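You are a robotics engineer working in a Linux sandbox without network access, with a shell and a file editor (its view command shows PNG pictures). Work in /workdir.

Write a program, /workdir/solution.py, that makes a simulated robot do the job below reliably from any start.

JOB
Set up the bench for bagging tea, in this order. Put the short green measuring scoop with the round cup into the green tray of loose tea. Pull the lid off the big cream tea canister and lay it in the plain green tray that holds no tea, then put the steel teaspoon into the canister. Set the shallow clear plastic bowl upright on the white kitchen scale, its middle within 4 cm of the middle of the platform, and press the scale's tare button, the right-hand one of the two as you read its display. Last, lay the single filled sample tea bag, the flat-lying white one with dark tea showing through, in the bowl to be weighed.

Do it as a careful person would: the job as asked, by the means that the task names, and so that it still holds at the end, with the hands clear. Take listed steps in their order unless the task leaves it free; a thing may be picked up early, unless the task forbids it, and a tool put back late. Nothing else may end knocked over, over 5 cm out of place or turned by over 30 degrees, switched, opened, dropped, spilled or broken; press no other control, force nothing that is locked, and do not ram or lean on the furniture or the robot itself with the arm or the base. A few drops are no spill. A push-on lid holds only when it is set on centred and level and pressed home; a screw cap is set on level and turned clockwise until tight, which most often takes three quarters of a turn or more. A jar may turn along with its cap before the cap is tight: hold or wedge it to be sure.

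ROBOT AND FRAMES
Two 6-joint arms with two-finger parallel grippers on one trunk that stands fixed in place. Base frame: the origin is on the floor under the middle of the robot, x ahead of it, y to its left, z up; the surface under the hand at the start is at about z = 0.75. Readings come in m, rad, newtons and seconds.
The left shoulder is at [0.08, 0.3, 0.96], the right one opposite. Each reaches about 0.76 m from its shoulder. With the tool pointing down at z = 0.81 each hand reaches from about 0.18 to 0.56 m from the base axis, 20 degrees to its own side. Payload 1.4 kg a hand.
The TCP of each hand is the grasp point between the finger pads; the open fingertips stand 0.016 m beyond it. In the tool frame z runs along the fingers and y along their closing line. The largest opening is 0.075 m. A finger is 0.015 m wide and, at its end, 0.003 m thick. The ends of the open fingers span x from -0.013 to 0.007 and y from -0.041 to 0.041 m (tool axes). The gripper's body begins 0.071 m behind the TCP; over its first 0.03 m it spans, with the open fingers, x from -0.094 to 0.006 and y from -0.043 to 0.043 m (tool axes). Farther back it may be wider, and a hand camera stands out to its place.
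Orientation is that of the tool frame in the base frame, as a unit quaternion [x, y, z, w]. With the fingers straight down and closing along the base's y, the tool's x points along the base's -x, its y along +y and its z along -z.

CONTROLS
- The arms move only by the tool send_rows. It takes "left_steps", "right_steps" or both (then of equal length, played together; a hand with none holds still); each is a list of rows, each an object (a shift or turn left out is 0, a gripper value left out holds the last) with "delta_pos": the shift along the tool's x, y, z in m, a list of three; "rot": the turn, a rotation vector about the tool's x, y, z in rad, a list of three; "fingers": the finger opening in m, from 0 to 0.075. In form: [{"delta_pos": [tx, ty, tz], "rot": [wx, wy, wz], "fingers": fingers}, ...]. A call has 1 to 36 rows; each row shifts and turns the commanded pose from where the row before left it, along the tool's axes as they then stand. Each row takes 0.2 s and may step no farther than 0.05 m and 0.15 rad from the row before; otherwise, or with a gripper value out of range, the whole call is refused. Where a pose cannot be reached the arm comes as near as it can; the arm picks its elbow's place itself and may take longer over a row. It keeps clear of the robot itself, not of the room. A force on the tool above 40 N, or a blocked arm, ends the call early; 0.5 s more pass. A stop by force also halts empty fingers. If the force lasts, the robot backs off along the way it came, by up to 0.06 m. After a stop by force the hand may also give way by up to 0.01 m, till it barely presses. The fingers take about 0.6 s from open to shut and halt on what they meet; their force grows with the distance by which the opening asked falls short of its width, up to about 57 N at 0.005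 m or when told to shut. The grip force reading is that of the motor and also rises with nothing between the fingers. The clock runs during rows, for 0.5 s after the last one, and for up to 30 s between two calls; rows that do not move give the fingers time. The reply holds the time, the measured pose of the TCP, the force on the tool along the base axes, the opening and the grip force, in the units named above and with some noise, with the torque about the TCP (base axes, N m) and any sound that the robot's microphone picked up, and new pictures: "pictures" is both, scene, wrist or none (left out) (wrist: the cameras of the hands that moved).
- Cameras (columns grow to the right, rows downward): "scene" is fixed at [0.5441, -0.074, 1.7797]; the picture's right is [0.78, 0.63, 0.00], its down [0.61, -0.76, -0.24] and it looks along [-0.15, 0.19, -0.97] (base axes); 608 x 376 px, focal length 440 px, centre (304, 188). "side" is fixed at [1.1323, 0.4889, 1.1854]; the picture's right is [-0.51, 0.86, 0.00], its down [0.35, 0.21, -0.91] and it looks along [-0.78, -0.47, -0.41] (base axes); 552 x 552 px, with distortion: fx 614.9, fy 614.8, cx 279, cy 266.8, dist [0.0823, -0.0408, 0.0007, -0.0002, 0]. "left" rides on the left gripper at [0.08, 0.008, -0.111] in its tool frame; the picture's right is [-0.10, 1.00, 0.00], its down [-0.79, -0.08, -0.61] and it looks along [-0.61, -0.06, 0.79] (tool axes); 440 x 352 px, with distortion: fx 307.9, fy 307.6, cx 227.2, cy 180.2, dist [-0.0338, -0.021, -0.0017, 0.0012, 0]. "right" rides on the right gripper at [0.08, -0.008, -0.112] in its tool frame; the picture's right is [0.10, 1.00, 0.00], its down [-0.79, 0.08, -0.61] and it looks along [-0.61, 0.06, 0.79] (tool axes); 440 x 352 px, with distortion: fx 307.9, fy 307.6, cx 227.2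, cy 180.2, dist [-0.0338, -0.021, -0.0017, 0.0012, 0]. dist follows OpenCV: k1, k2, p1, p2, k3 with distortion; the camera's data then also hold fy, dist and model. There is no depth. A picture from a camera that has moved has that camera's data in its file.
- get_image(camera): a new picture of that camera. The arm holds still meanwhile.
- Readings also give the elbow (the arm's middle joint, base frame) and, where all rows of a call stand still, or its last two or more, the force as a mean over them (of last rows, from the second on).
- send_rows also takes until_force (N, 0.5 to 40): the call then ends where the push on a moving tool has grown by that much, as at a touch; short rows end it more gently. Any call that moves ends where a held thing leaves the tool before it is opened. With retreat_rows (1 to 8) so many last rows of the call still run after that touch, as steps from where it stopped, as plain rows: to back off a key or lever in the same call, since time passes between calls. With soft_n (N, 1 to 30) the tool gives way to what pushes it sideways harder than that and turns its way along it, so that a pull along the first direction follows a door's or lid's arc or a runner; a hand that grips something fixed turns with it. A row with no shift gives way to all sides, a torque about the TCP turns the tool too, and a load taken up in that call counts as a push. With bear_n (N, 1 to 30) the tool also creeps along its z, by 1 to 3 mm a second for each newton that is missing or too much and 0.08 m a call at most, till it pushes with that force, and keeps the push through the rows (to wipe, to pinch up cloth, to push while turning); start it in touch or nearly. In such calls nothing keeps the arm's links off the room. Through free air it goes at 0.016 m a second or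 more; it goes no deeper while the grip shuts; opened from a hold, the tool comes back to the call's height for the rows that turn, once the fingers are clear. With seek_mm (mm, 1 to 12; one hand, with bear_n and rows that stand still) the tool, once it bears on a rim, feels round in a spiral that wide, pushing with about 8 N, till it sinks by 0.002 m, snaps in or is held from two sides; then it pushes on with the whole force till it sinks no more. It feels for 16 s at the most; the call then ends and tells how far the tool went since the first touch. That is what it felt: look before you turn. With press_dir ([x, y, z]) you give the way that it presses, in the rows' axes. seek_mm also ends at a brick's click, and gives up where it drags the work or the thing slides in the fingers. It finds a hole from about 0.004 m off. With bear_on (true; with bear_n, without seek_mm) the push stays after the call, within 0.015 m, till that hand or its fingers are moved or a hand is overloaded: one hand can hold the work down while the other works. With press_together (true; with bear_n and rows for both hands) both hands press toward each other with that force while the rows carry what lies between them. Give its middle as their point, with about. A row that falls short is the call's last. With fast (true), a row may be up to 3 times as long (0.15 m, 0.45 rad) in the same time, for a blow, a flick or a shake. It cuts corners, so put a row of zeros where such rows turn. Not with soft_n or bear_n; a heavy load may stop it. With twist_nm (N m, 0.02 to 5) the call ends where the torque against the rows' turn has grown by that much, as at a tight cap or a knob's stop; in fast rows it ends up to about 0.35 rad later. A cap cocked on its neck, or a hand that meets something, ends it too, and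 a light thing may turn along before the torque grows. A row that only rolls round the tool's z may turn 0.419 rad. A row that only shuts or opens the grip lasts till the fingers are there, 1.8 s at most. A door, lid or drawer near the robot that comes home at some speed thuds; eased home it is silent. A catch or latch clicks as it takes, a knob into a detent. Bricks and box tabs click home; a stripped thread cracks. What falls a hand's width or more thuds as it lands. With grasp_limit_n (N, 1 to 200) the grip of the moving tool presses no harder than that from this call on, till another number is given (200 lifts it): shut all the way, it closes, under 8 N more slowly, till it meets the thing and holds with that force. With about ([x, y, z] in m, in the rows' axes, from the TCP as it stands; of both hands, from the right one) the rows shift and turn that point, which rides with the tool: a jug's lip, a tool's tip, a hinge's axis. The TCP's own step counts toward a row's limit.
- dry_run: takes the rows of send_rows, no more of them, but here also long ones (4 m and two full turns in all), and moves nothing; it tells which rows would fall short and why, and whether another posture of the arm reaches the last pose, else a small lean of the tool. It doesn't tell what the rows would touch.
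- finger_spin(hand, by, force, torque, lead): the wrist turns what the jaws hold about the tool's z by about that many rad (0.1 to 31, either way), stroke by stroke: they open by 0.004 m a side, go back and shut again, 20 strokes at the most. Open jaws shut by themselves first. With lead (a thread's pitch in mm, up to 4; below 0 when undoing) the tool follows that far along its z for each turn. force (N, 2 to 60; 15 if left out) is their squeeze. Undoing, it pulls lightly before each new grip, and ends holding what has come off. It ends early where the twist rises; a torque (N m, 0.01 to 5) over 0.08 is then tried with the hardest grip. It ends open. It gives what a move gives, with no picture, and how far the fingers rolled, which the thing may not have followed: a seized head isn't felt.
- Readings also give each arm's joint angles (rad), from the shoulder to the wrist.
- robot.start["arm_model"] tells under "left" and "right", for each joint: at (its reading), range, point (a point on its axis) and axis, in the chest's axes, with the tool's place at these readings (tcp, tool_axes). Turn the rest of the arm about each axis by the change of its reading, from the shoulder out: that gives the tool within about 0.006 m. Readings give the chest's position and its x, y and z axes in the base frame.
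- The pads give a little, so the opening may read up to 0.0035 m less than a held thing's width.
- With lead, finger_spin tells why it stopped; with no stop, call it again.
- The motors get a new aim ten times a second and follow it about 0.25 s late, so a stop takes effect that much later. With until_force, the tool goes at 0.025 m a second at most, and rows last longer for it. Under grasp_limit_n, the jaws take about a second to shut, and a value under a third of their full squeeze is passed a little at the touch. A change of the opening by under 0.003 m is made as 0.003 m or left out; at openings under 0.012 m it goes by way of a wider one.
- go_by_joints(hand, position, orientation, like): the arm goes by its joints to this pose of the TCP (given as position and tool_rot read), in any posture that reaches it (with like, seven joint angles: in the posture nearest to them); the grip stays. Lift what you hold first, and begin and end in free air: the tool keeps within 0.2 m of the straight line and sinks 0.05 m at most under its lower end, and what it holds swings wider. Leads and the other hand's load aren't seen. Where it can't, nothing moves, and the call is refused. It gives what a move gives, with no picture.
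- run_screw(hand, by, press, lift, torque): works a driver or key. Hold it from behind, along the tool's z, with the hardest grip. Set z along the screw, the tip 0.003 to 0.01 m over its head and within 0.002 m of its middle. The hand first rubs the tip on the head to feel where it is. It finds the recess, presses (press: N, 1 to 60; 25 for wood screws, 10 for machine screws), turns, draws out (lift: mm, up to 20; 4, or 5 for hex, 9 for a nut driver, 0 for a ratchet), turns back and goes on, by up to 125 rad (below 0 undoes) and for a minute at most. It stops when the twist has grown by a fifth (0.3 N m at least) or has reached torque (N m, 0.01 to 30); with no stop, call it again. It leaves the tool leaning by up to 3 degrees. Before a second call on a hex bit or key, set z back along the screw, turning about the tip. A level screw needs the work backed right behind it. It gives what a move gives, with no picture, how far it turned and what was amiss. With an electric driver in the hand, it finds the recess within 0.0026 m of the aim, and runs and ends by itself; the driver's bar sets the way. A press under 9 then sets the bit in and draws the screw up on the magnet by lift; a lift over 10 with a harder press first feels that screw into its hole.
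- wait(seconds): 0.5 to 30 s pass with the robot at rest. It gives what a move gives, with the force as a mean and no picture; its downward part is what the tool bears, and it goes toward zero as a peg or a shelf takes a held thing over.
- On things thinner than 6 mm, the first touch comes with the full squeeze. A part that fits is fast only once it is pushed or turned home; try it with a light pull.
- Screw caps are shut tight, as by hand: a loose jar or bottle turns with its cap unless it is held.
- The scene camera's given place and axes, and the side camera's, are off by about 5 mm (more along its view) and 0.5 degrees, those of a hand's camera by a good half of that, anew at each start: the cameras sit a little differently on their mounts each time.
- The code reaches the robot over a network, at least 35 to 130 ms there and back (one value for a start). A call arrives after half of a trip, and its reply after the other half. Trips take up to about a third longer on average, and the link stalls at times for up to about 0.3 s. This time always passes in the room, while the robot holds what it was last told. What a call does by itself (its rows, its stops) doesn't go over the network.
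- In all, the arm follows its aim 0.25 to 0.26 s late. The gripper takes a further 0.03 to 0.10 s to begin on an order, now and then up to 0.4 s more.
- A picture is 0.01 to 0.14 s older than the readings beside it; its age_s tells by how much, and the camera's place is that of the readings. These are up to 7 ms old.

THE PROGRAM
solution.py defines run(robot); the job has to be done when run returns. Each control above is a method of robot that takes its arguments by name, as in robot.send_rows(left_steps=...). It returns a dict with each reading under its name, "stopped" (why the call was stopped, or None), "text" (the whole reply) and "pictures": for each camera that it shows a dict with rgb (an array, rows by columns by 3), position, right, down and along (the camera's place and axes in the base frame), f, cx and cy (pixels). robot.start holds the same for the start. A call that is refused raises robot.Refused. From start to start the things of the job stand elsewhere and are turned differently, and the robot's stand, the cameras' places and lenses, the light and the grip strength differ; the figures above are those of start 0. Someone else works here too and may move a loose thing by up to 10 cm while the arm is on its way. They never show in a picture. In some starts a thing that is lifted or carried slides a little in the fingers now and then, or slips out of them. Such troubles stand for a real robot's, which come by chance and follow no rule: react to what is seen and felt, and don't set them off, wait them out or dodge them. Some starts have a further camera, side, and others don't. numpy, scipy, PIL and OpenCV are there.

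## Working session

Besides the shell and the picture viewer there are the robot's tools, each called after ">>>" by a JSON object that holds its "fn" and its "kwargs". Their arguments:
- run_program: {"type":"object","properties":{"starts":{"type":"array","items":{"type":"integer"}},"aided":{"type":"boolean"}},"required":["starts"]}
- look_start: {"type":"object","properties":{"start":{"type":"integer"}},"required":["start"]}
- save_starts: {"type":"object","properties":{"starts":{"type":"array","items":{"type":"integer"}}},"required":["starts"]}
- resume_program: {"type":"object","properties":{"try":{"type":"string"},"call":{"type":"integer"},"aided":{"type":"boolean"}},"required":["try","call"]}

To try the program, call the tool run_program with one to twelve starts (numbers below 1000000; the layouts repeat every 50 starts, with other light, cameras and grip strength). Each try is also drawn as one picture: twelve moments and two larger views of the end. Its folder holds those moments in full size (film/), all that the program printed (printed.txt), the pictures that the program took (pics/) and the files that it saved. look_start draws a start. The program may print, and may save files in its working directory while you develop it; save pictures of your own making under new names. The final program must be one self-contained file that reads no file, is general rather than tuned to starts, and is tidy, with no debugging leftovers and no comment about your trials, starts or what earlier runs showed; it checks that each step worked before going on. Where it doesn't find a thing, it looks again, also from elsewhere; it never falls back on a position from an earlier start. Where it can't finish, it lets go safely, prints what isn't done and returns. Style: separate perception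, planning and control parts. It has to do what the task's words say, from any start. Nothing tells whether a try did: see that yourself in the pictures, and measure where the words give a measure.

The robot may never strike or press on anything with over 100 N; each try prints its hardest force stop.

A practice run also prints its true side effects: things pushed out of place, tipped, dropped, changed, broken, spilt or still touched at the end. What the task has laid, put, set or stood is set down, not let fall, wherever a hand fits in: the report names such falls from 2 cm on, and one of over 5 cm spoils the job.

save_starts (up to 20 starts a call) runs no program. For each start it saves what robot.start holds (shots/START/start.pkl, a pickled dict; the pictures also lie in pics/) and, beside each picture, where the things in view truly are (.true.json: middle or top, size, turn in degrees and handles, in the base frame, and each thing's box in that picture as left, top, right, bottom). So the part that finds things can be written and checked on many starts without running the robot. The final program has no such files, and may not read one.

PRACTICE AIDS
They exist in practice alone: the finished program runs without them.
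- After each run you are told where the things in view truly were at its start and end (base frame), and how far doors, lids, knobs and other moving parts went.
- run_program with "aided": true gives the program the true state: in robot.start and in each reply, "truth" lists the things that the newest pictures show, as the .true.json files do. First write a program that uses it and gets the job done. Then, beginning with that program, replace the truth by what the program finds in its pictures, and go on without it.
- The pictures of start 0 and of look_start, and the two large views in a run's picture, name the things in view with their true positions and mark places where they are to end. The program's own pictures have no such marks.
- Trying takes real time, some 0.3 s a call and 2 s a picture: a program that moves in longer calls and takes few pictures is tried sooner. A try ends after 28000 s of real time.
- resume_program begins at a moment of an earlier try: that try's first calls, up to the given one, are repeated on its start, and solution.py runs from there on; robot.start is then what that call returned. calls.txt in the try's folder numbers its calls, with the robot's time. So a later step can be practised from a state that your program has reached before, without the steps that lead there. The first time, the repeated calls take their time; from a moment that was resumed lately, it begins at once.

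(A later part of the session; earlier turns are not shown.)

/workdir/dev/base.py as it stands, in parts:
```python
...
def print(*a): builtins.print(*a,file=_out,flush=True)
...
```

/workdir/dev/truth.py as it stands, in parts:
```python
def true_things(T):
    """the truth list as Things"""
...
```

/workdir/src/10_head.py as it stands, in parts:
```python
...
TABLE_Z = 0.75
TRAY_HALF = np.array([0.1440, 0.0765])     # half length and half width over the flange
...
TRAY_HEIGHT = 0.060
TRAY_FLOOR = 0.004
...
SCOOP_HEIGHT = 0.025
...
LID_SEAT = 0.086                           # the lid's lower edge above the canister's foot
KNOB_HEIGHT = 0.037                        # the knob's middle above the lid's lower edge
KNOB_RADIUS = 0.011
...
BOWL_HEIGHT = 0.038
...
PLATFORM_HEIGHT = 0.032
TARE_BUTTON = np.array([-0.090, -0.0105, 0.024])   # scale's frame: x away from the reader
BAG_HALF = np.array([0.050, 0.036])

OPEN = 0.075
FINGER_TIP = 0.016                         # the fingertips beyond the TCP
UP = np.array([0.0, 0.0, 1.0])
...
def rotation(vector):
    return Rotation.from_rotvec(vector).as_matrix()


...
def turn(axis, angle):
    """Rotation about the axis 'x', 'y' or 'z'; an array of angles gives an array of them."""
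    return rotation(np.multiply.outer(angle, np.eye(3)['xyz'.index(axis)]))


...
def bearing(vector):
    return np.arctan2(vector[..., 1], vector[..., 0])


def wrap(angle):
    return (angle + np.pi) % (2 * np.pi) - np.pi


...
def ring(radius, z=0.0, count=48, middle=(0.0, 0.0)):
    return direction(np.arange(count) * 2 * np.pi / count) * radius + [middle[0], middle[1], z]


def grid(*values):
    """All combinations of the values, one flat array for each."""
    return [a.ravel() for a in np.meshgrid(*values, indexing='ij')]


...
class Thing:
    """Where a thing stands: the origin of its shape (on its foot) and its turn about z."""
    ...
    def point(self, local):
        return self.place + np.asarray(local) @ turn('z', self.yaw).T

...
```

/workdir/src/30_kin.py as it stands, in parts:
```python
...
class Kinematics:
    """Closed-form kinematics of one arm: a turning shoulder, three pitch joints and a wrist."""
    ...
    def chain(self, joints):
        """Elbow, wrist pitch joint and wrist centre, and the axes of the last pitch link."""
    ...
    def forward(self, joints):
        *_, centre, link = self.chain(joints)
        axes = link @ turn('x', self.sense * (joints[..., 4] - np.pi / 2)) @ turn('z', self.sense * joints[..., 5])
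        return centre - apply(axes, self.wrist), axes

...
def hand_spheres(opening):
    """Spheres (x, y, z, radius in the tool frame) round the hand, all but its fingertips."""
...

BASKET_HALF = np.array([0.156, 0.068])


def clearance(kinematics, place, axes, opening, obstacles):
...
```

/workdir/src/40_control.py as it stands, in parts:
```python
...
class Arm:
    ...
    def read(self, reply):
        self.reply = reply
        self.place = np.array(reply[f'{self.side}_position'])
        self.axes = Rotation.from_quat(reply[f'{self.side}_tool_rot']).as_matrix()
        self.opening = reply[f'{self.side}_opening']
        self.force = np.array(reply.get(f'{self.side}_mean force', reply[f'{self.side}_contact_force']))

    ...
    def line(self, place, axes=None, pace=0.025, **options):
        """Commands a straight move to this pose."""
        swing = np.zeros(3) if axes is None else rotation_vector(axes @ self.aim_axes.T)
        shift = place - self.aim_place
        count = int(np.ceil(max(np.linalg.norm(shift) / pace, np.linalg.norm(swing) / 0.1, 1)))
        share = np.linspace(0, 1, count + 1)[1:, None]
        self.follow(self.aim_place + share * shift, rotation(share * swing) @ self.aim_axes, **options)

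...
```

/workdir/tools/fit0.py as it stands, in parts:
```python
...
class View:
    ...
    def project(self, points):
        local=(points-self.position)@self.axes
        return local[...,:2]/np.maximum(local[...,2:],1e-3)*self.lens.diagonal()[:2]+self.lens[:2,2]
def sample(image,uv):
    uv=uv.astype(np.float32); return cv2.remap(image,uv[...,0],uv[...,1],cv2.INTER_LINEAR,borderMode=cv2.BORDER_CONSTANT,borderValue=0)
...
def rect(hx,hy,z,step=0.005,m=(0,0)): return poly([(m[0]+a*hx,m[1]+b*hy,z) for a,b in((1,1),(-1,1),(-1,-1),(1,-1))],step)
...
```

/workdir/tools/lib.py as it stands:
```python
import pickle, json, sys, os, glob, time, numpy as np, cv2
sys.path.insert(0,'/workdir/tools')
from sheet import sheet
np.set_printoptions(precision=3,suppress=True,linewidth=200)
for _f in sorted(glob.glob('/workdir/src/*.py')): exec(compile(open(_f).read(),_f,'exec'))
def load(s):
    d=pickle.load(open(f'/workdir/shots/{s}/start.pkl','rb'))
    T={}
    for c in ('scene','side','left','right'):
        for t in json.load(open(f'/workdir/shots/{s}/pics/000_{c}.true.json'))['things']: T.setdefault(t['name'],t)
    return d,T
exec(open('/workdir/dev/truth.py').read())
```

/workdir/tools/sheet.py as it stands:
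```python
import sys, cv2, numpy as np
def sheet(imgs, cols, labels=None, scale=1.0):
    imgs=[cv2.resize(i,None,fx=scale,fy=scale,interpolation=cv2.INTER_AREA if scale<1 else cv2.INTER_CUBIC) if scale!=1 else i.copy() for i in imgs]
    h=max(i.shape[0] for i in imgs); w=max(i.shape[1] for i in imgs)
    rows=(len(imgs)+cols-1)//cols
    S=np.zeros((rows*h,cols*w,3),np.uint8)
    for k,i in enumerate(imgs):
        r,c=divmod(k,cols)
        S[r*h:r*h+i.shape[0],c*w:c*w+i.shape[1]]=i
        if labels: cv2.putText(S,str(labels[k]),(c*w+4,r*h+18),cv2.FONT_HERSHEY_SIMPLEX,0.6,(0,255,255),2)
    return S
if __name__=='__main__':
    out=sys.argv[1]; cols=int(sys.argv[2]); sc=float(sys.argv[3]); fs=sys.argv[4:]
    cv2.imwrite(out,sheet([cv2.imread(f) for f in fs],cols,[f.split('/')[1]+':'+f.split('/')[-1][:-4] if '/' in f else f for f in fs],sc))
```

View /workdir/view/a.png

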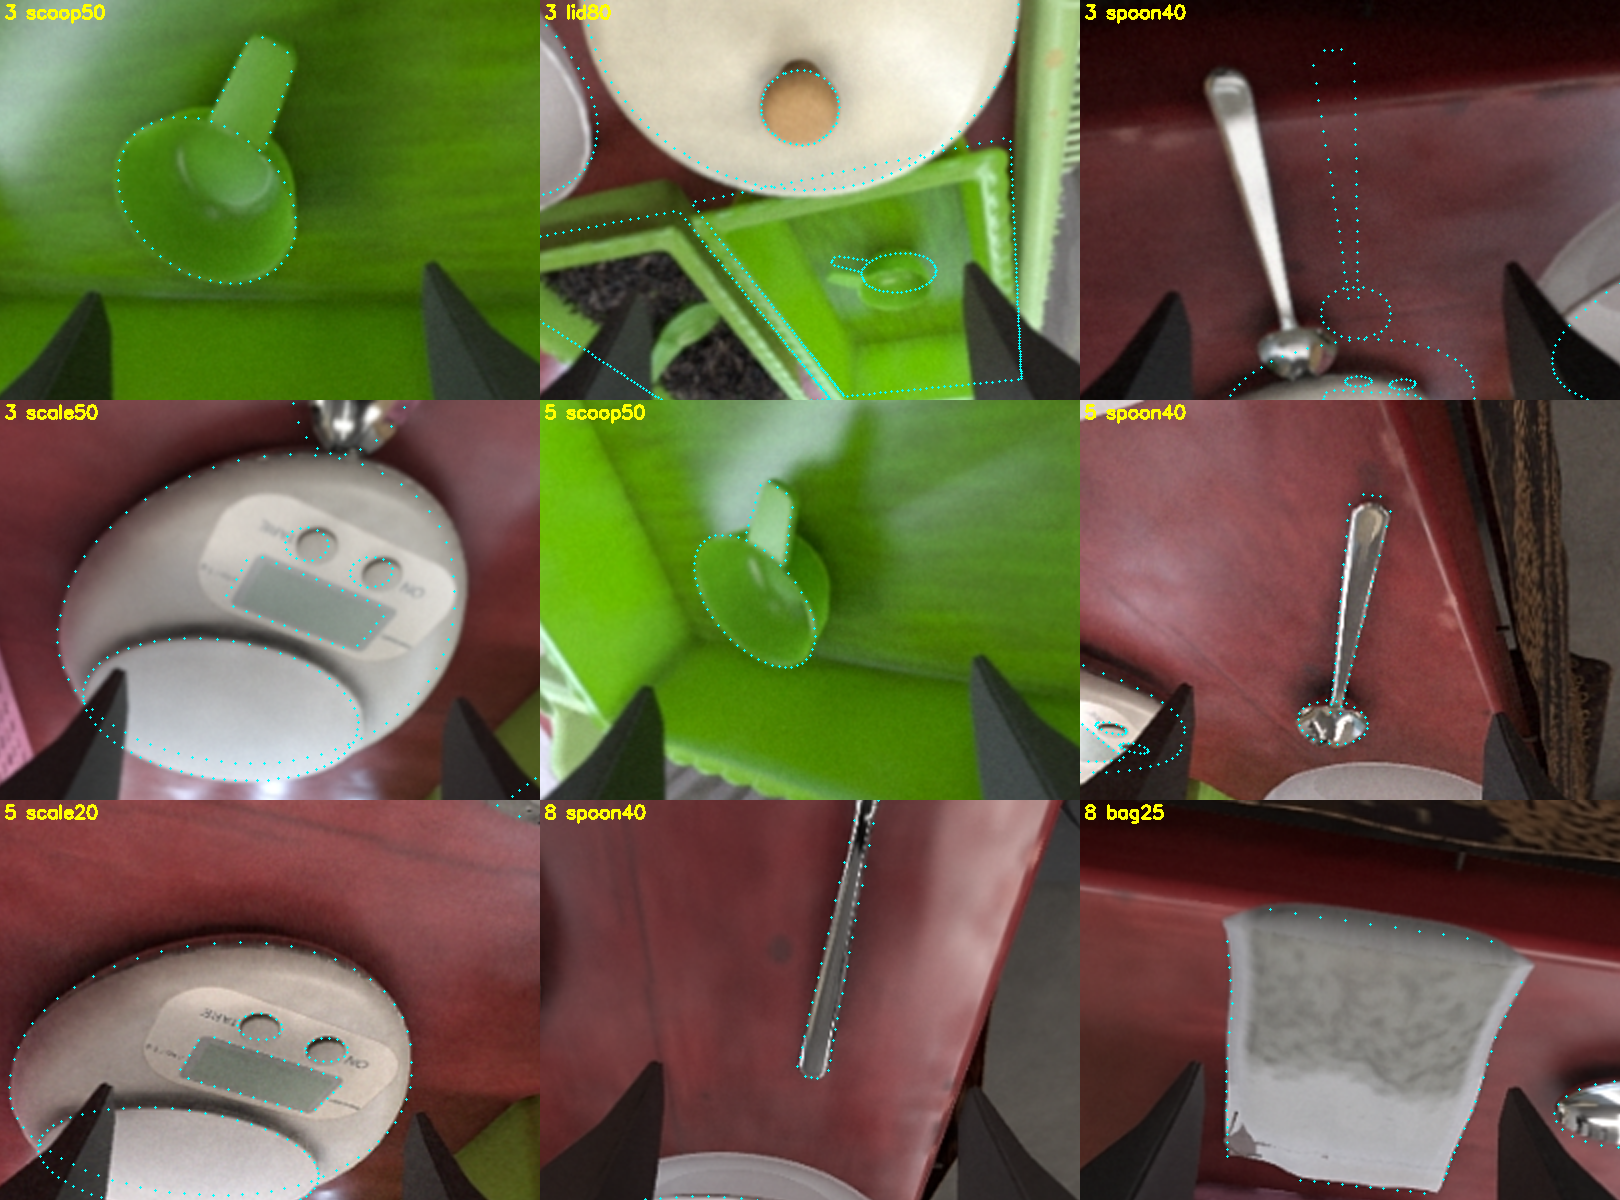

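```bash
cd /workdir; cat > tools/colstat.py <<'E'
from fit0 import *
from collections import defaultdict
D=defaultdict(list)
def add(v,W,tag):
    pr={'lid':('lid',ring(0.033,0.02,24)),'knob':('lid',ring(0.002,0.04,6)),'canwall':('canister',None),'bowlwall':('bowl',ring(0.062,0.03,24)),'bowlfoot':('bowl',ring(0.02,0.003,12)),'platform':('scale',ring(0.03,0.032,12)),
     'display':('scale',ring(0.003,0.025,6,(-0.07,0))),'panel':('scale',ring(0.002,0.024,6,(-0.075,0.029))),'baglight':('bag',ring(0.012,0.006,12,(0.025,0))),'bagdark':('bag',ring(0.012,0.012,12,(-0.02,0))),'tea':('tea tray',ring(0.025,0.025,12,(-0.05,0))),
     'tray':('plain tray',rect(0.09,0.04,0.03,0.02)),'rim':('tea tray',rect(0.138,0.071,0.06,0.02)),'table':('bag',ring(0.02,0,12,(0.03,-0.085))),'table2':('scale',ring(0.02,0,12,(0.12,0))),'basket':('basket',rect(0.15,0.063,0.07,0.02)),'rack':('plain tray',rect(0.1,0.003,0.05,0.02,(-0.1,0.10))),'spoon':('spoon',ring(0.003,0.01,6,(0.048,0)))}
    top=np.percentile(v.rgb.min(2),98)
    for n,(k,p) in pr.items():
        if p is None or k not in W: continue
        uv=v.project(W[k].point(p)); h,w=v.rgb.shape[:2]
        if (uv<3).any() or (uv>[w-3,h-3]).any(): continue
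        c=np.median(sample(v.rgb,uv[None])[0],0)+8.; D[n,tag].append([np.log(c[0]/c[1]),np.log(c[2]/c[1]),c.min()-8,c.max()-8,(c.min()-8)/top])
for s in range(40):
    d,T=load(s); W=true_things(T)
    for cam in('scene','side'):
        v=View(d['pictures'][cam]); add(v,W,'fixed')
for s,i,l,W,x in pickle.load(open('view/fits2.pkl','rb')):
    if s==3: continue
    v=View(l['pic']); v.position=rotation(x[3:])@(v.position-l['p'])+l['p']+x[:3]; v.axes=rotation(x[3:])@v.axes; add(v,{k:Thing(*w) for k,w in W.items()},'wrist')
for (n,tag),a in sorted(D.items()):
    q=np.percentile(a,[20,50,80],axis=0); print(f'{n:9s}{tag} {len(a):3d}',' | '.join(' '.join((f'{v:5.2f}' if j not in(2,3) else f'{v:3.0f}') for v in q[:,j]) for j in range(5)))
E
python3 tools/colstat.py
```

```text
bagdark  fixed  80 -0.02  0.01  0.03 | -0.03 -0.01  0.01 | 126 139 154 | 134 148 164 |  0.60  0.67  0.72
bagdark  wrist  12  0.00  0.01  0.04 | -0.05 -0.04 -0.03 | 132 137 143 | 137 147 158 |  0.65  0.72  0.73
baglight fixed  80 -0.01  0.01  0.28 |  0.01  0.03  0.11 | 122 172 195 | 170 188 210 |  0.64  0.82  0.91
baglight wrist  14 -0.01  0.01  0.03 | -0.00  0.01  0.02 | 178 182 195 | 181 188 202 |  0.86  0.96  0.99
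basket   fixed  47  0.30  0.33  0.44 |  0.09  0.13  0.16 |  85 119 130 | 144 166 180 |  0.39  0.58  0.61
basket   wrist  10  0.16  0.22  0.36 |  0.04  0.08  0.09 |  49  74 129 |  52  97 185 |  0.27  0.35  0.64
bowlfoot fixed  80  0.04  0.08  0.11 | -0.00  0.02  0.04 | 136 150 163 | 156 168 179 |  0.65  0.70  0.77
bowlfoot wrist  12  0.09  0.10  0.11 | -0.00  0.01  0.02 | 144 156 161 | 162 172 178 |  0.73  0.80  0.83
bowlwall fixed  80  0.00  0.04  0.06 |  0.01  0.03  0.04 | 160 172 187 | 171 182 195 |  0.77  0.81  0.88
bowlwall wrist   5  0.05  0.08  0.09 | -0.02 -0.00  0.02 | 146 149 151 | 157 160 165 |  0.67  0.82  0.84
display  fixed  80 -0.07 -0.05 -0.02 | -0.09 -0.07 -0.05 | 127 134 146 | 139 146 159 |  0.59  0.64  0.72
display  wrist  28 -0.06 -0.03  0.02 | -0.08 -0.06 -0.03 |  28 137 159 |  30 147 171 |  0.14  0.63  0.76
knob     fixed  80  0.11  0.18  0.22 | -0.32 -0.28 -0.19 |  87  98 114 | 137 163 179 |  0.41  0.47  0.54
knob     wrist  15  0.21  0.22  0.25 | -0.35 -0.33 -0.30 |  87  99 102 | 158 180 188 |  0.39  0.48  0.54
lid      fixed  80  0.02  0.04  0.06 | -0.11 -0.10 -0.08 | 150 166 179 | 174 193 207 |  0.72  0.78  0.84
lid      wrist  11  0.04  0.07  0.08 | -0.11 -0.10 -0.10 | 169 186 196 | 196 221 232 |  0.80  0.85  0.99
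panel    fixed  80  0.01  0.03  0.05 | -0.06 -0.05 -0.04 | 164 179 189 | 180 194 209 |  0.80  0.85  0.91
panel    wrist  32  0.02  0.04  0.05 | -0.06 -0.05 -0.02 | 167 196 224 | 189 216 246 |  0.80  0.91  1.05
platform fixed  80  0.01  0.02  0.04 | -0.01  0.00  0.02 | 176 185 193 | 184 193 203 |  0.84  0.88  0.92
platform wrist  27  0.01  0.04  0.24 | -0.01  0.00  0.01 |  32 178 203 |  42 185 210 |  0.15  0.83  0.91
rack     fixed  80 -0.15 -0.09 -0.04 | -0.37 -0.21 -0.01 |  82 110 130 | 103 150 176 |  0.39  0.51  0.63
rack     wrist   7 -0.15 -0.10  0.07 | -0.45 -0.31 -0.13 |  44  79 128 |  61 144 174 |  0.24  0.37  0.69
rim      fixed  79 -0.27 -0.23 -0.16 | -0.79 -0.69 -0.59 |  60  70  81 | 127 154 164 |  0.28  0.34  0.39
rim      wrist   8 -0.23 -0.20 -0.18 | -0.63 -0.46 -0.40 |  73 102 114 | 146 162 178 |  0.38  0.48  0.51
spoon    fixed  80  0.01  0.05  0.15 | -0.05 -0.02  0.00 |  61  80 107 |  71  90 125 |  0.29  0.37  0.49
spoon    wrist  14  0.02  0.04  0.05 | -0.05 -0.03 -0.02 |  87 136 166 |  98 150 176 |  0.42  0.69  0.89
table    fixed  78  0.03  0.40  0.57 | -0.01  0.02  0.15 |  45  52  86 |  57  87 142 |  0.21  0.23  0.45
table    wrist  12  0.54  0.58  0.62 | -0.13 -0.11 -0.04 |  36  40  49 |  80  90 105 |  0.19  0.20  0.25
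table2   fixed  80  0.49  0.64  0.74 |  0.03  0.05  0.08 |  55  66  82 | 123 132 142 |  0.27  0.31  0.38
table2   wrist  30  0.15  0.29  0.54 |  0.02  0.07  0.10 |  74 121 163 | 135 171 202 |  0.35  0.63  0.78
tea      fixed  80  0.00  0.04  0.07 | -0.17 -0.10 -0.03 |  27  32  35 |  33  39  43 |  0.13  0.15  0.17
tea      wrist  23 -0.03  0.04  0.08 | -0.24 -0.12 -0.05 |  30  34  38 |  35  40  48 |  0.14  0.15  0.19
tray     fixed  79 -0.45 -0.41 -0.32 | -1.69 -1.24 -0.55 |  18  29  73 | 123 133 146 |  0.09  0.15  0.35
tray     wrist  12 -0.43 -0.39 -0.37 | -1.43 -1.03 -0.87 |  25  40  53 | 116 135 142 |  0.13  0.19  0.23
```

```bash
cd /workdir; cat > tools/fing.py <<'E'
from fit0 import *
I=[]
for side in('left','right'):
    acc=[]
    for s in range(40):
        d,T=load(s); v=View(d['pictures'][side]); R=Rotation.from_quat(d[side+'_tool_rot']).as_matrix(); p=np.array(d[side+'_position'])
        if s<3: print(side,R.T@(v.position-p),v.lens[0,0],v.lens[:2,2],v.rgb.shape,(R.T@v.axes).T.round(2).tolist())
        mm=0.00025; Y,Z=np.meshgrid(np.arange(-0.075,0.075,mm),np.arange(0.03,-0.07,-mm))
        acc.append(sample(v.rgb,v.project(np.stack([Y*0+0.005,Y,Z],-1)@R.T+p)))
    a=np.array(acc); m=np.clip((a.max(3)<70).mean(0)*255,0,255).astype(np.uint8)
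    for im in (cv2.cvtColor(m,cv2.COLOR_GRAY2BGR),cv2.convertScaleAbs(a[1][:,:,::-1],alpha=1.8),cv2.convertScaleAbs(a[2][:,:,::-1],alpha=1.8)):
        im=im.copy()
        for y in np.arange(-0.07,0.075,0.01):
            for z in np.arange(-0.06,0.03,0.01): cv2.circle(im,(int(round((y+0.075)/mm)),int(round((0.03-z)/mm))),2 if abs(y)<1e-6 or abs(z)<1e-6 else 1,(255,160,0),-1)
        I.append(im)
cv2.imwrite('view/a.png',sheet(I,3,None,1))
E
python3 tools/fing.py
```

```text
left [ 0.08   0.008 -0.112] 307.9 [227.2 180.2] (352, 440, 3) [[-0.1, 1.0, -0.0], [-0.79, -0.08, -0.61], [-0.61, -0.06, 0.79]]
left [ 0.08   0.007 -0.112] 307.9 [227.2 180.2] (352, 440, 3) [[-0.1, 1.0, -0.0], [-0.79, -0.08, -0.61], [-0.61, -0.06, 0.79]]
left [ 0.08   0.009 -0.112] 307.9 [227.2 180.2] (352, 440, 3) [[-0.1, 1.0, 0.0], [-0.79, -0.08, -0.61], [-0.61, -0.06, 0.79]]
right [ 0.081 -0.007 -0.113] 307.9 [227.2 180.2] (352, 440, 3) [[0.1, 1.0, -0.0], [-0.79, 0.08, -0.61], [-0.61, 0.06, 0.79]]
right [ 0.08  -0.007 -0.113] 307.9 [227.2 180.2] (352, 440, 3) [[0.1, 1.0, -0.0], [-0.79, 0.08, -0.61], [-0.61, 0.06, 0.79]]
right [ 0.08  -0.008 -0.113] 307.9 [227.2 180.2] (352, 440, 3) [[0.1, 1.0, -0.0], [-0.79, 0.08, -0.61], [-0.61, 0.06, 0.79]]
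```

View /workdir/view/a.png

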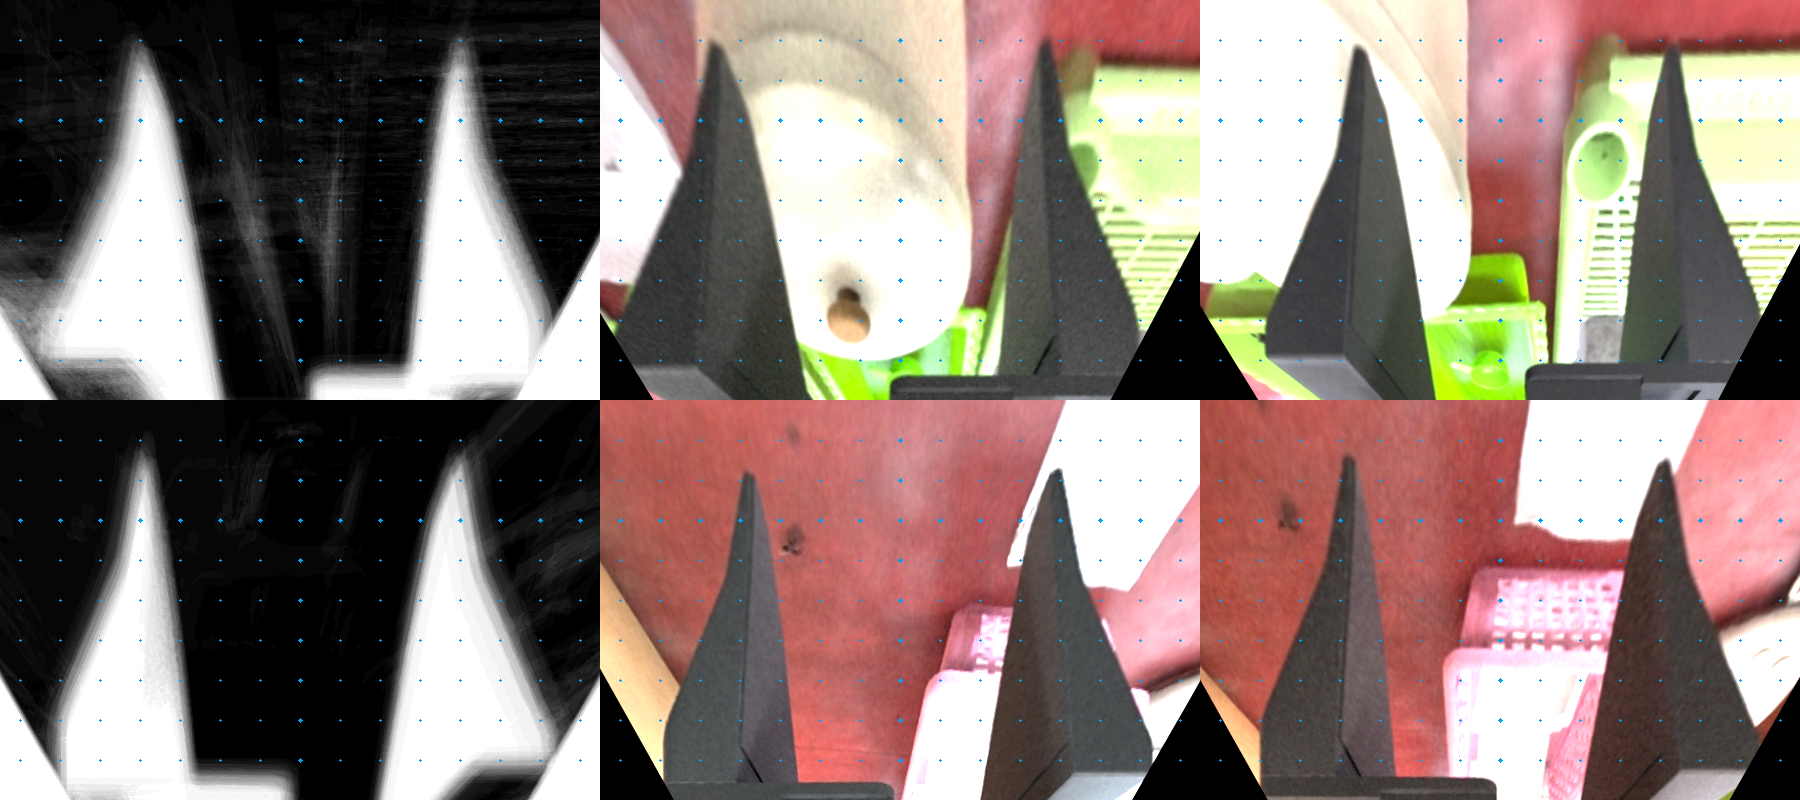

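```bash
cd /workdir; python3 - <<'E'
import re
s=open('src/10_head.py').read()
s=s.replace("BAG_HALF = np.array([0.050, 0.036])\n","BAG_HALF = np.array([0.050, 0.036])\nBASKET_HALF = np.array([0.156, 0.068])\nBASKET_HEIGHT = 0.073\n")
s=s.replace("KNOB_HEIGHT = 0.037 ","KNOB_HEIGHT = 0.038 ")
s=s.replace('''def grid(*values):''','''def path(corners, step=0.004):
    """Evenly spaced points along the line through these corners."""
    corners = np.array(corners, float)
    run = np.r_[0, np.cumsum(np.linalg.norm(np.diff(corners, axis=0), axis=1))]
    count = max(1, round(run[-1] / step))
    at = (np.arange(count) + 0.5) * run[-1] / count
    return np.stack([np.interp(at, run, column) for column in corners.T], 1)


def frame(half, z, step=0.008, middle=0.0):
    """Points round a level rectangle."""
    return path([(middle + a * half[0], b * half[1], z) for a, b in ((1, 1), (-1, 1), (-1, -1), (1, -1), (1, 1))], step)


def both_sides(points):
    """The points, then their mirror image about the x-z plane in reverse order."""
    return np.r_[points, points[::-1] * [1, -1, 1]]


def grid(*values):''')
open('src/10_head.py','w').write(s)
s=open('src/30_kin.py').read()
s=s.replace("\nBASKET_HALF = np.array([0.156, 0.068])\n","")
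open('src/30_kin.py','w').write(s)
E
cat > src/20_vision.py <<'E'


# =====================================================================================
# Perception
# =====================================================================================

def ramp(values, zero, one):
    return np.clip((values - zero) / (one - zero), 0, 1)


def colour_cues(rgb):
    """Channels in which outlines show as steps, and soft classes (0 to 1) of the bench's colours."""
    red, green, blue = cv2.split(cv2.GaussianBlur(rgb.astype(np.float32), (0, 0), 0.7))
    low, high = np.minimum(np.minimum(red, green), blue), np.maximum(np.maximum(red, green), blue)
    reddish, bluish = np.log((red + 8) / (green + 8)), np.log((blue + 8) / (green + 8))
    return {
        'whiteness': low, 'brightness': high, 'redness': red - green, 'greenness': green - (red + blue) / 2,
        'pale': ramp(low, 70, 115) * ramp(np.abs(reddish), 0.22, 0.12) * ramp(bluish, -0.30, -0.18),
        'green': ramp(-reddish - bluish, 0.40, 0.75) * ramp(reddish, -0.05, -0.15),
        'red': ramp(reddish, 0.10, 0.38),
        'pink': ramp(reddish, 0.12, 0.22) * ramp(reddish, 0.60, 0.45) * ramp(bluish, 0.02, 0.08) * ramp(low, 60, 90),
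        'wood': ramp(reddish, 0.05, 0.14) * ramp(reddish, 0.50, 0.38) * ramp(bluish, -0.13, -0.24) * ramp(high, 60, 100),
        'dark': ramp(high, 90, 55),
    }


def sample(image, pixels):
    pixels = pixels.astype(np.float32)
    return cv2.remap(image, pixels[..., 0], pixels[..., 1], cv2.INTER_LINEAR)


class View:
    """A picture freed of distortion, its camera's pose, and which of its pixels are clear."""

    def __init__(self, picture):
        self.focal = np.array([picture['f'], picture.get('fy', picture['f'])])
        self.centre = np.array([picture['cx'], picture['cy']])
        lens = np.array([[self.focal[0], 0, self.centre[0]], [0, self.focal[1], self.centre[1]], [0, 0, 1]])
        distortion = np.array(picture.get('dist', np.zeros(5)), float)
        self.rgb = cv2.undistort(picture['rgb'], lens, distortion)
        self.cues = colour_cues(self.rgb)
        whole = cv2.undistort(np.ones(self.rgb.shape[:2], np.float32), lens, distortion)
        self.clear = cv2.erode((whole > 0.99).astype(np.float32), np.ones((3, 3)))
        self.position = np.array(picture['position'])
        self.axes = Rotation.from_matrix(np.transpose([picture[key] for key in ('right', 'down', 'along')])).as_matrix()

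    def depth(self, points):
        return (points - self.position) @ self.axes[:, 2]

    def project(self, points):
        local = (points - self.position) @ self.axes
        return local[..., :2] / np.maximum(local[..., 2:], 1e-3) * self.focal + self.centre

    def hide(self, points, margin=0.0):
        """Marks the pixels of the convex solid through these points, grown by the margin, as not clear."""
        points = (points[:, None] + margin * ring(1.0, count=8) @ self.axes.T).reshape(-1, 3)
        points = points[self.depth(points) > 0.02]
        if len(points) > 2:
            cv2.fillConvexPoly(self.clear, cv2.convexHull(np.round(self.project(points)).astype(np.int32)), 0.0)


# ----- What the things look like -----------------------------------------------------

@dataclass
class Patch:
    """Level points of a thing that show one colour class, or with expected=False don't."""
    cue: str
    points: np.ndarray
    expected: bool = True


@dataclass
class Outline:
    """A closed line on a thing, or the silhouette of the convex solid through the points."""
    cue: str
    points: np.ndarray
    sign: int = 1          # 1: the cue is higher inside, -1: lower inside, 0: either
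    solid: bool = False


@dataclass
class Looks:
    """Patches to find a thing by, outlines to measure it by, and the turn after which it looks the same."""
    patches: list
    outlines: list
    period: float = 2 * np.pi
    foot: float = TABLE_Z


def egg(z, grow=0.0, count=64):
    """The outline of the scale's body, round the middle of its platform."""
    x, y, _ = ring(1.0, count=count).T
    return np.c_[(0.088 + grow) * x - 0.023, (0.0674 + grow + 0.006 * x) * y, np.full(count, z)]


def ball(radius, half_height, z):
    return np.concatenate([ring(radius * np.cos(a), z + half_height * np.sin(a), 32) for a in np.linspace(-1.4, 1.4, 15)])


def tray_looks(inside):
    patches = [Patch('green', frame(TRAY_HALF - 0.007, TRAY_HEIGHT, 0.02)),
               Patch('green', frame(TRAY_HALF + 0.005, TRAY_HEIGHT, 0.02), False),
               Patch(inside, frame((0.08, 0.02), 0.04, 0.03))]
    return Looks(patches, [Outline('greenness', frame(TRAY_HALF + 0.001, TRAY_HEIGHT))], np.pi)


def lid_looks(seat):
    patches = [Patch('wood', ring(0.005, seat + KNOB_HEIGHT, 6)),
               Patch('pale', np.r_[ring(0.032, seat + 0.02, 8), ring(0.05, seat + 0.02, 16)])]
    body = np.r_[ring(0.0602, seat, 96), ring(0.0602, seat + 0.017, 96), ring(0.056, seat + 0.021, 96)]
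    outlines = [Outline('whiteness', body, 1, True), Outline('whiteness', ball(0.0108, 0.008, seat + 0.039), -1, True)]
    return Looks(patches, outlines, 0.0)


def scoop_looks():
    handle = both_sides(path([(0.027, 0.0074, 0.0245), (0.046, 0.0055, 0.0245), (0.0486, 0.003, 0.0245),
                              (0.0486, 0.0, 0.0245)], 0.003))
    rim = ring(0.0256, SCOOP_HEIGHT)
    patches = [Patch('green', np.r_[ring(0.016, SCOOP_HEIGHT, 8), ring(0.032, SCOOP_HEIGHT, 8)]),
               Patch('edge', rim), Patch('edge', handle)]
    return Looks(patches, [Outline('brightness', rim, 0), Outline('whiteness', handle, 0)], foot=TABLE_Z + TRAY_FLOOR)


def spoon_looks():
    handle = both_sides(path([(-0.069, 0.0, 0.0034), (-0.069, 0.002, 0.0034), (-0.065, 0.005, 0.0034),
                              (-0.02, 0.0035, 0.0087), (0.026, 0.0022, 0.0145)]))
    head = ring(1.0, count=24) * [0.0214, 0.0141, 0] + [0.048, 0, 0.0105]
    patches = [Patch('red', path([(-0.064, 0, 0.006), (0.02, 0, 0.006)], 0.006), False),
               Patch('red', both_sides(path([(-0.064, 0.011, 0.006), (0.02, 0.011, 0.006)], 0.012))),
               Patch('red', both_sides(path([(0.04, 0.007, 0.01), (0.058, 0.006, 0.01)], 0.006)), False),
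               Patch('red', both_sides(path([(0.03, 0.02, 0.01), (0.06, 0.022, 0.01)], 0.01)))]
    return Looks(patches, [Outline('redness', handle, -1), Outline('redness', head, -1)])


def bowl_looks():
    patches = [Patch('pale', np.r_[ring(0.073, BOWL_HEIGHT, 32), ring(0.04, BOWL_HEIGHT, 12)]),
               Patch('pale', ring(0.087, BOWL_HEIGHT, 32), False)]
    return Looks(patches, [Outline('whiteness', ring(0.0802, BOWL_HEIGHT, 96))], 0.0)


def scale_looks():
    display = frame((0.0105, 0.0232), 0.025, 0.004, -0.0702)
    patches = [Patch('pale', egg(0.016, -0.007, 32)), Patch('pale', egg(0.016, 0.008, 32), False),
               Patch('edge', display), Patch('edge', ring(0.0533, PLATFORM_HEIGHT, 32))]
    buttons = [Outline('whiteness', ring(0.006, 0.0227, 16, (-0.09, y)), -1) for y in (-0.0105, 0.0105)]
    return Looks(patches, [Outline('whiteness', ring(0.0533, PLATFORM_HEIGHT, 64)), Outline('whiteness', display, -1),
                           Outline('whiteness', np.r_[egg(0.011), egg(0.0173)], 1, True), *buttons])


def bag_looks():
    seam = path([(-0.043, 0.0352, 0.0095), (-0.025, 0.0344, 0.009), (0, 0.0366, 0.008), (0.042, 0.0376, 0.007)])
    outline = np.r_[seam, path([(0.0516, 0.033, 0.007), (0.0516, -0.012, 0.007)]), seam[::-1] * [1, -1, 1],
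                    path([(-0.0494, -0.026, 0.0045), (-0.0494, 0.026, 0.0045)])]
    patches = [Patch('pale', np.r_[frame(BAG_HALF - 0.008, 0.008, 0.012), ring(0.012, 0.008, 4)]),
               Patch('pale', frame(BAG_HALF + 0.008, 0.008, 0.012), False),
               Patch('red', both_sides(path([(-0.04, 0.046, 0.008), (0.045, 0.046, 0.008)], 0.012)))]
    return Looks(patches, [Outline('whiteness', outline)], np.pi)


def basket_looks():
    patches = [Patch('pink', frame(BASKET_HALF - 0.005, BASKET_HEIGHT, 0.02)),
               Patch('pink', frame(BASKET_HALF + 0.008, BASKET_HEIGHT, 0.02), False),
               Patch('red', frame((0.08, 0.015), 0.05, 0.03), False)]
    return Looks(patches, [Outline('whiteness', frame(BASKET_HALF, BASKET_HEIGHT))], np.pi)


LOOKS = {'tea tray': tray_looks('dark'), 'plain tray': tray_looks('green'), 'scoop': scoop_looks(),
         'canister': lid_looks(LID_SEAT), 'lid': lid_looks(0.0), 'spoon': spoon_looks(), 'bowl': bowl_looks(),
         'scale': scale_looks(), 'bag': bag_looks(), 'basket': basket_looks()}


# ----- Finding a thing ---------------------------------------------------------------

CELL = 0.002
EDGE_DIRECTIONS = 8


def outward_normals(loop):
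    along = np.roll(loop, -1, 0) - np.roll(loop, 1, 0)
    normals = np.c_[along[:, 1], -along[:, 0]] / (np.linalg.norm(along, axis=1, keepdims=True) + 1e-9)
    return normals * np.sign(cv2.contourArea(loop.astype(np.float32), oriented=True))


def agreement_maps(view, patch, xs, ys, foot):
    """Seen from above at the patch's height: how well each cell agrees with the patch, from 0 to 1.

    An 'edge' patch has one map for each direction of its line. Hidden cells count half.
    """
    pixels = view.project(np.stack(np.broadcast_arrays(xs, ys[:, None], foot + patch.points[0, 2]), -1))
    if patch.cue == 'edge':
        shade = cv2.GaussianBlur(sample(view.cues['brightness'] + view.cues['whiteness'], pixels), (0, 0), 0.7)
        slope = cv2.Sobel(shade, cv2.CV_32F, 1, 0) + 1j * cv2.Sobel(shade, cv2.CV_32F, 0, 1)
        doubled = slope ** 2 / (np.abs(slope) ** 2 + 25 ** 2)
        angles = np.arange(EDGE_DIRECTIONS) * np.pi / EDGE_DIRECTIONS
        maps = [0.5 + 0.5 * (doubled * np.exp(-2j * angle)).real.astype(np.float32) for angle in angles]
    else:
        shown = sample(view.cues[patch.cue], pixels)
        maps = [shown if patch.expected else 1 - shown]
    return 0.5 + (np.array(maps) - 0.5) * sample(view.clear, pixels)


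def search(view, kind, low, high, foot):
    """Slides and turns the thing's patches over this area. Gives the best pose and its score, 0 to 1."""
    looks = LOOKS[kind]
    size = max(np.linalg.norm(patch.points[:, :2], axis=1).max() for patch in looks.patches)
    border = int(size / CELL) + 2
    stride = 2 if size > 0.1 else 1
    columns, rows = ((np.asarray(high) - low)[:2] / CELL).astype(int) + 1
    xs, ys = (low[i] + CELL * np.arange(-border, count + border) for i, count in enumerate((columns, rows)))
    maps = [agreement_maps(view, patch, xs, ys, foot) for patch in looks.patches]
    best, best_score = None, -1.0
    for yaw in np.linspace(0, looks.period, int(looks.period * size / (2 * stride * CELL)) + 1, endpoint=False):
        score = 1.0
        for patch, layers in zip(looks.patches, maps):
            points = (patch.points @ turn('z', yaw).T)[:, :2]
            chosen = np.round(bearing(outward_normals(points)) / np.pi * len(layers)).astype(int) % len(layers)
            total = np.zeros((len(range(0, rows, stride)), len(range(0, columns, stride))), np.float32)
            for layer, (column, row) in zip(chosen, np.round(points / CELL).astype(int) + border):
                total += layers[layer, row:row + rows:stride, column:column + columns:stride]
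            score = score * total / len(points)
        row, column = np.unravel_index(score.argmax(), score.shape)
        if score[row, column] > best_score:
            best_score = score[row, column]
            best = Thing(kind, np.array([xs[border + column * stride], ys[border + row * stride], foot]), yaw)
    return best, float(max(best_score, 0.0)) ** (1 / len(maps))


# ----- Measuring a thing -------------------------------------------------------------

def nearest_edges(view, outline, pixels, normals, reach):
    """For each point of an outline: how far off along its normal the best edge is, and how strong."""
    steps = np.arange(-reach - 1, reach + 1.01, 0.5)
    probes = pixels[:, None] + normals[:, None] * steps[:, None]
    profiles = sample(view.cues[outline.cue], probes)
    clear = sample(view.clear, probes) > 0.99
    falls = (profiles[:, :-4] - profiles[:, 4:]) * (clear[:, :-4] & clear[:, 4:])
    falls = (falls * outline.sign if outline.sign else np.abs(falls)) * np.exp(-0.5 * (steps[2:-2] / reach) ** 2)
    return steps[2:-2][falls.argmax(1)], falls.max(1), clear[:, len(steps) // 2]


def fit(view, outlines, world_points, start, prior, covariance, reaches):
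    """Changes a state, from start on, until the outlines lie on edges of the picture.

    world_points(points, state) places the outlines. Gives the state, its covariance, the share
    of the outlines in clear view, and the share of that which lies on an edge.
    """
    state, information = np.array(start, float), np.linalg.inv(covariance)
    for reach in reaches:
        slopes, offsets, strengths, seen = [], [], [], []
        for outline in outlines:
            points = outline.points
            pixels = view.project(world_points(points, state))
            if outline.solid:
                hull = cv2.convexHull(pixels.astype(np.float32), returnPoints=False).ravel()
                points, pixels = points[hull], pixels[hull]
            normals = outward_normals(pixels)
            for collected, values in zip((offsets, strengths, seen), nearest_edges(view, outline, pixels, normals, reach)):
                collected.append(values)
            nudged = [view.project(world_points(points, state + 1e-5 * unit)) for unit in np.eye(len(state))]
            slopes.append((((nudged - pixels) * normals).sum(-1) / 1e-5).T)
        slopes, offsets, strengths, seen = map(np.concatenate, (slopes, offsets, strengths, seen))
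        trust = 0.2 * ramp(strengths, 2, 16) * seen
        step = np.zeros(len(state))
        for _ in range(8):
            misfit = offsets - slopes @ step
            weights = trust / (1 + (misfit / max(1.0, reach / 2)) ** 2) ** 2
            normal = slopes.T @ (slopes * weights[:, None]) + information
            step = np.linalg.solve(normal, slopes.T @ (weights * offsets) - information @ (state - prior))
        state += step
    on_edge = seen & (np.abs(misfit) < 1.3) & (strengths > 4)
    return state, np.linalg.inv(normal), seen.mean(), on_edge.sum() / max(seen.sum(), 1)
E
cat > tools/t_search.py <<'E'
from lib import *
def armpts(d,side):
    k=Kinematics(d['arm_model'][side],np.array(d['chest position'])); q=np.array(d[side+'_joint angles'])[k.MOVING]
    e,pj,c,_=k.chain(q); p,R=k.forward(q)
    return [(np.array([k.base,e]),0.06),(np.array([e,pj]),0.055),(np.array([pj,c]),0.07),(hand_spheres(0.075)[:,:3]@R.T+p,0.025)]
if __name__=='__main__':
  cam=sys.argv[1]; kinds=sys.argv[2].split(',') if len(sys.argv)>2 else [k for k in LOOKS if k!='lid']
  res={k:[] for k in kinds}; tm={k:0 for k in kinds}
  for s in range(40):
    d,T=load(s); W=true_things(T); v=View(d['pictures'][cam])
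    for side in('left','right'):
        for pts,m in armpts(d,side): v.hide(pts,m)
    for k in kinds:
        t0=time.time(); L=LOOKS[k]; th,sc=search(v,k,np.array([0.28,-0.5]),np.array([0.85,0.5]),L.foot); tm[k]+=time.time()-t0
        x0=np.r_[th.place,th.yaw]
        x,P,seen,sup=fit(v,L.outlines,lambda p,x:Thing(k,x[:3],x[3]).point(p),x0,x0,np.diag(np.array([.01,.01,.0005,.1])**2),(4,3,2,2))
        tv=sample(v.clear,v.project(W[k].point(np.concatenate([p.points for p in L.patches])))[None]).mean()
        e=np.linalg.norm((x[:2]-W[k].place[:2])); ey=abs(wrap((x[3]-W[k].yaw)*2*np.pi/L.period)*L.period/2/np.pi) if L.period else 0
        res[k].append((s,e,np.degrees(ey),sc,seen,sup,tv))
  for k,r in res.items():
    r=np.array(r); good=(r[:,1]<0.035)&(r[:,2]<15); g=r[good]
    print(f'{k}: t {tm[k]/40:.2f} good {good.sum()} err {np.median(g[:,1])*1000:.0f}/{g[:,1].max()*1000:.0f} yaw {np.median(g[:,2]):.1f}/{g[:,2].max():.1f} score',np.percentile(g[:,3],[0,10,50]).round(2),'sup',np.percentile(g[:,5],[0,10,50]).round(2))
    print('    bad:',' '.join(f'{int(b[0])}({b[1]*1000:.0f}mm {b[2]:.0f}° sc{b[3]:.2f} sup{b[5]:.2f} vis{b[6]:.1f})' if b[6]>0.6 else f'[{b[3]:.2f},{b[5]:.2f},{b[4]:.1f}]' for b in r[~good]))
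E
time python3 tools/t_search.py scene
```

```text
tea tray: t 0.32 good 40 err 9/26 yaw 0.5/1.0 score [0.88 0.89 0.92] sup [0.96 0.97 0.98]
    bad: 
plain tray: t 0.32 good 39 err 10/26 yaw 0.3/1.0 score [0.76 0.81 0.87] sup [0.86 0.98 1.  ]
    bad: 25(41mm 2° sc0.83 sup0.67 vis0.9)
scoop: t 0.59 good 40 err 10/26 yaw 1.0/4.9 score [0.82 0.85 0.87] sup [0.83 0.88 0.94]
    bad: 
canister: t 0.03 good 38 err 8/23 yaw 0.0/0.0 score [0.62 0.9  0.96] sup [0.46 0.7  0.83]
    bad: [0.64,0.16,1.0] [0.63,0.00,0.2]
spoon: t 0.39 good 40 err 9/21 yaw 0.4/2.1 score [0.87 0.92 0.98] sup [0.85 0.86 0.97]
    bad: 
bowl: t 0.04 good 40 err 9/23 yaw 0.0/0.0 score [1. 1. 1.] sup [0.94 1.   1.  ]
    bad: 
scale: t 0.81 good 40 err 9/24 yaw 0.3/1.3 score [0.91 0.94 0.95] sup [0.85 0.86 0.91]
    bad: 
bag: t 0.35 good 32 err 10/23 yaw 0.5/3.7 score [0.71 0.8  0.94] sup [0.8  0.86 1.  ]
    bad: [0.75,0.56,1.0] [0.88,0.65,1.0] [0.83,0.55,0.9] [0.72,0.67,1.0] [0.70,0.42,1.0] [0.89,0.63,1.0] [0.70,0.44,1.0] [0.70,0.41,1.0]
basket: t 0.38 good 38 err 11/26 yaw 0.6/2.5 score [0.68 0.72 0.85] sup [0.64 0.69 0.91]
    bad: [0.74,1.00,0.3] [0.70,0.79,0.4]
real	2m12.631s
user	2m10.183s
sys	0m4.774s
```

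```bash
cd /workdir; cat > tools/t_false.py <<'E'
from t_search import *
for cam in ('scene','side'):
  res={k:[] for k in LOOKS if k!='lid'}; bias=[]
  for s in range(0,40,3):
    d,T=load(s); W=true_things(T)
    for k in res:
        v=View(d['pictures'][cam])
        for side in('left','right'):
            for pts,m in armpts(d,side): v.hide(pts,m)
        L=LOOKS[k]; row=[]
        for hidden in (0,1):
            if hidden: v.hide(W[k].point(np.concatenate([p.points for p in L.patches])),0.015)
            th,sc=search(v,k,np.array([0.28,-0.5]),np.array([0.85,0.5]),L.foot); x0=np.r_[th.place,th.yaw]
            x,P,seen,sup=fit(v,L.outlines,lambda p,x:Thing(k,x[:3],x[3]).point(p),x0,x0,np.diag(np.array([.01,.01,.0005,.1])**2),(4,3,2,2))
            row+=[np.linalg.norm(x[:2]-W[k].place[:2]),sc,sup,seen]
            if not hidden and row[0]<0.03: bias.append(np.r_[v.project(x[:3])-v.project(W[k].place)])
        res[k].append(row)
  print(cam,'bias px',np.mean(bias,0))
  for k,r in res.items():
    r=np.array(r); g=r[(r[:,0]<0.05)]
    print(f'{k}: {len(g)}/{len(r)} true',' '.join(f'{a*100:.0f}/{b*100:.0f}' for a,b in g[np.argsort(g[:,1]*g[:,2])][:4,1:3]),'| false',' '.join(f'{a*100:.0f}/{b*100:.0f}/{c*100:.0f}' for a,b,c in r[np.argsort(-r[:,5]*r[:,6]*(r[:,7]>0.5))][:5,5:8]))
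E
time python3 tools/t_false.py
```

```text
scene bias px [0.136 0.148]
tea tray: 14/14 true 90/96 88/99 89/98 88/99 | false 71/47/52 57/0/15 63/0/45 60/49/50 57/0/25
plain tray: 14/14 true 85/86 76/99 79/100 82/97 | false 59/88/50 63/47/52 61/38/47 63/84/41 61/31/46
scoop: 14/14 true 87/88 87/91 87/91 83/95 | false 82/70/100 80/67/100 80/65/100 79/67/100 81/64/100
canister: 14/14 true 75/68 92/71 96/69 96/70 | false 73/38/100 61/35/54 64/30/100 61/30/51 63/28/52
spoon: 14/14 true 87/89 95/85 95/86 99/86 | false 77/66/100 80/64/100 79/64/100 79/59/100 76/54/100
bowl: 14/14 true 100/100 100/100 100/100 100/100 | false 84/60/100 84/58/100 83/56/100 82/56/100 83/54/100
scale: 14/14 true 94/85 94/86 95/86 95/87 | false 77/48/100 78/47/100 81/43/100 78/44/100 78/44/100
bag: 13/14 true 88/84 97/80 79/100 95/86 | false 81/70/100 86/65/100 74/71/73 79/67/82 73/70/92
basket: 14/14 true 69/79 82/67 87/70 74/84 | false 68/38/58 69/38/71 63/36/82 66/34/100 61/33/59
side bias px [-0.377 -0.058]
tea tray: 14/14 true 67/82 83/70 77/83 81/96 | false 61/61/64 56/7/50 59/29/41 57/3/26 57/4/41
plain tray: 12/14 true 78/88 84/84 84/98 93/89 | false 67/30/59 64/24/100 63/25/59 63/23/100 63/33/47
scoop: 14/14 true 83/82 87/83 84/92 88/89 | false 79/73/91 79/71/100 79/67/100 78/65/100 80/59/100
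canister: 13/14 true 98/52 70/74 98/59 95/74 | false 67/39/70 62/38/52 58/32/55 65/34/48 63/65/42
spoon: 9/14 true 82/70 88/69 85/77 93/82 | false 83/62/89 76/51/100 80/49/100 76/50/100 79/47/100
bowl: 14/14 true 85/83 87/82 88/82 86/88 | false 88/54/100 83/57/100 85/53/100 83/49/100 84/48/100
scale: 14/14 true 80/74 81/79 85/79 92/85 | false 77/44/100 81/42/100 80/41/100 77/40/100 71/43/100
bag: 7/14 true 81/59 83/61 82/68 81/71 | false 82/73/100 72/69/64 88/55/100 74/64/80 85/50/100
basket: 11/14 true 90/56 88/60 97/64 87/81 | false 63/30/59 61/26/86 61/17/11 61/66/26 62/0/27
real	2m50.985s
user	2m49.891s
sys	0m5.941s
```

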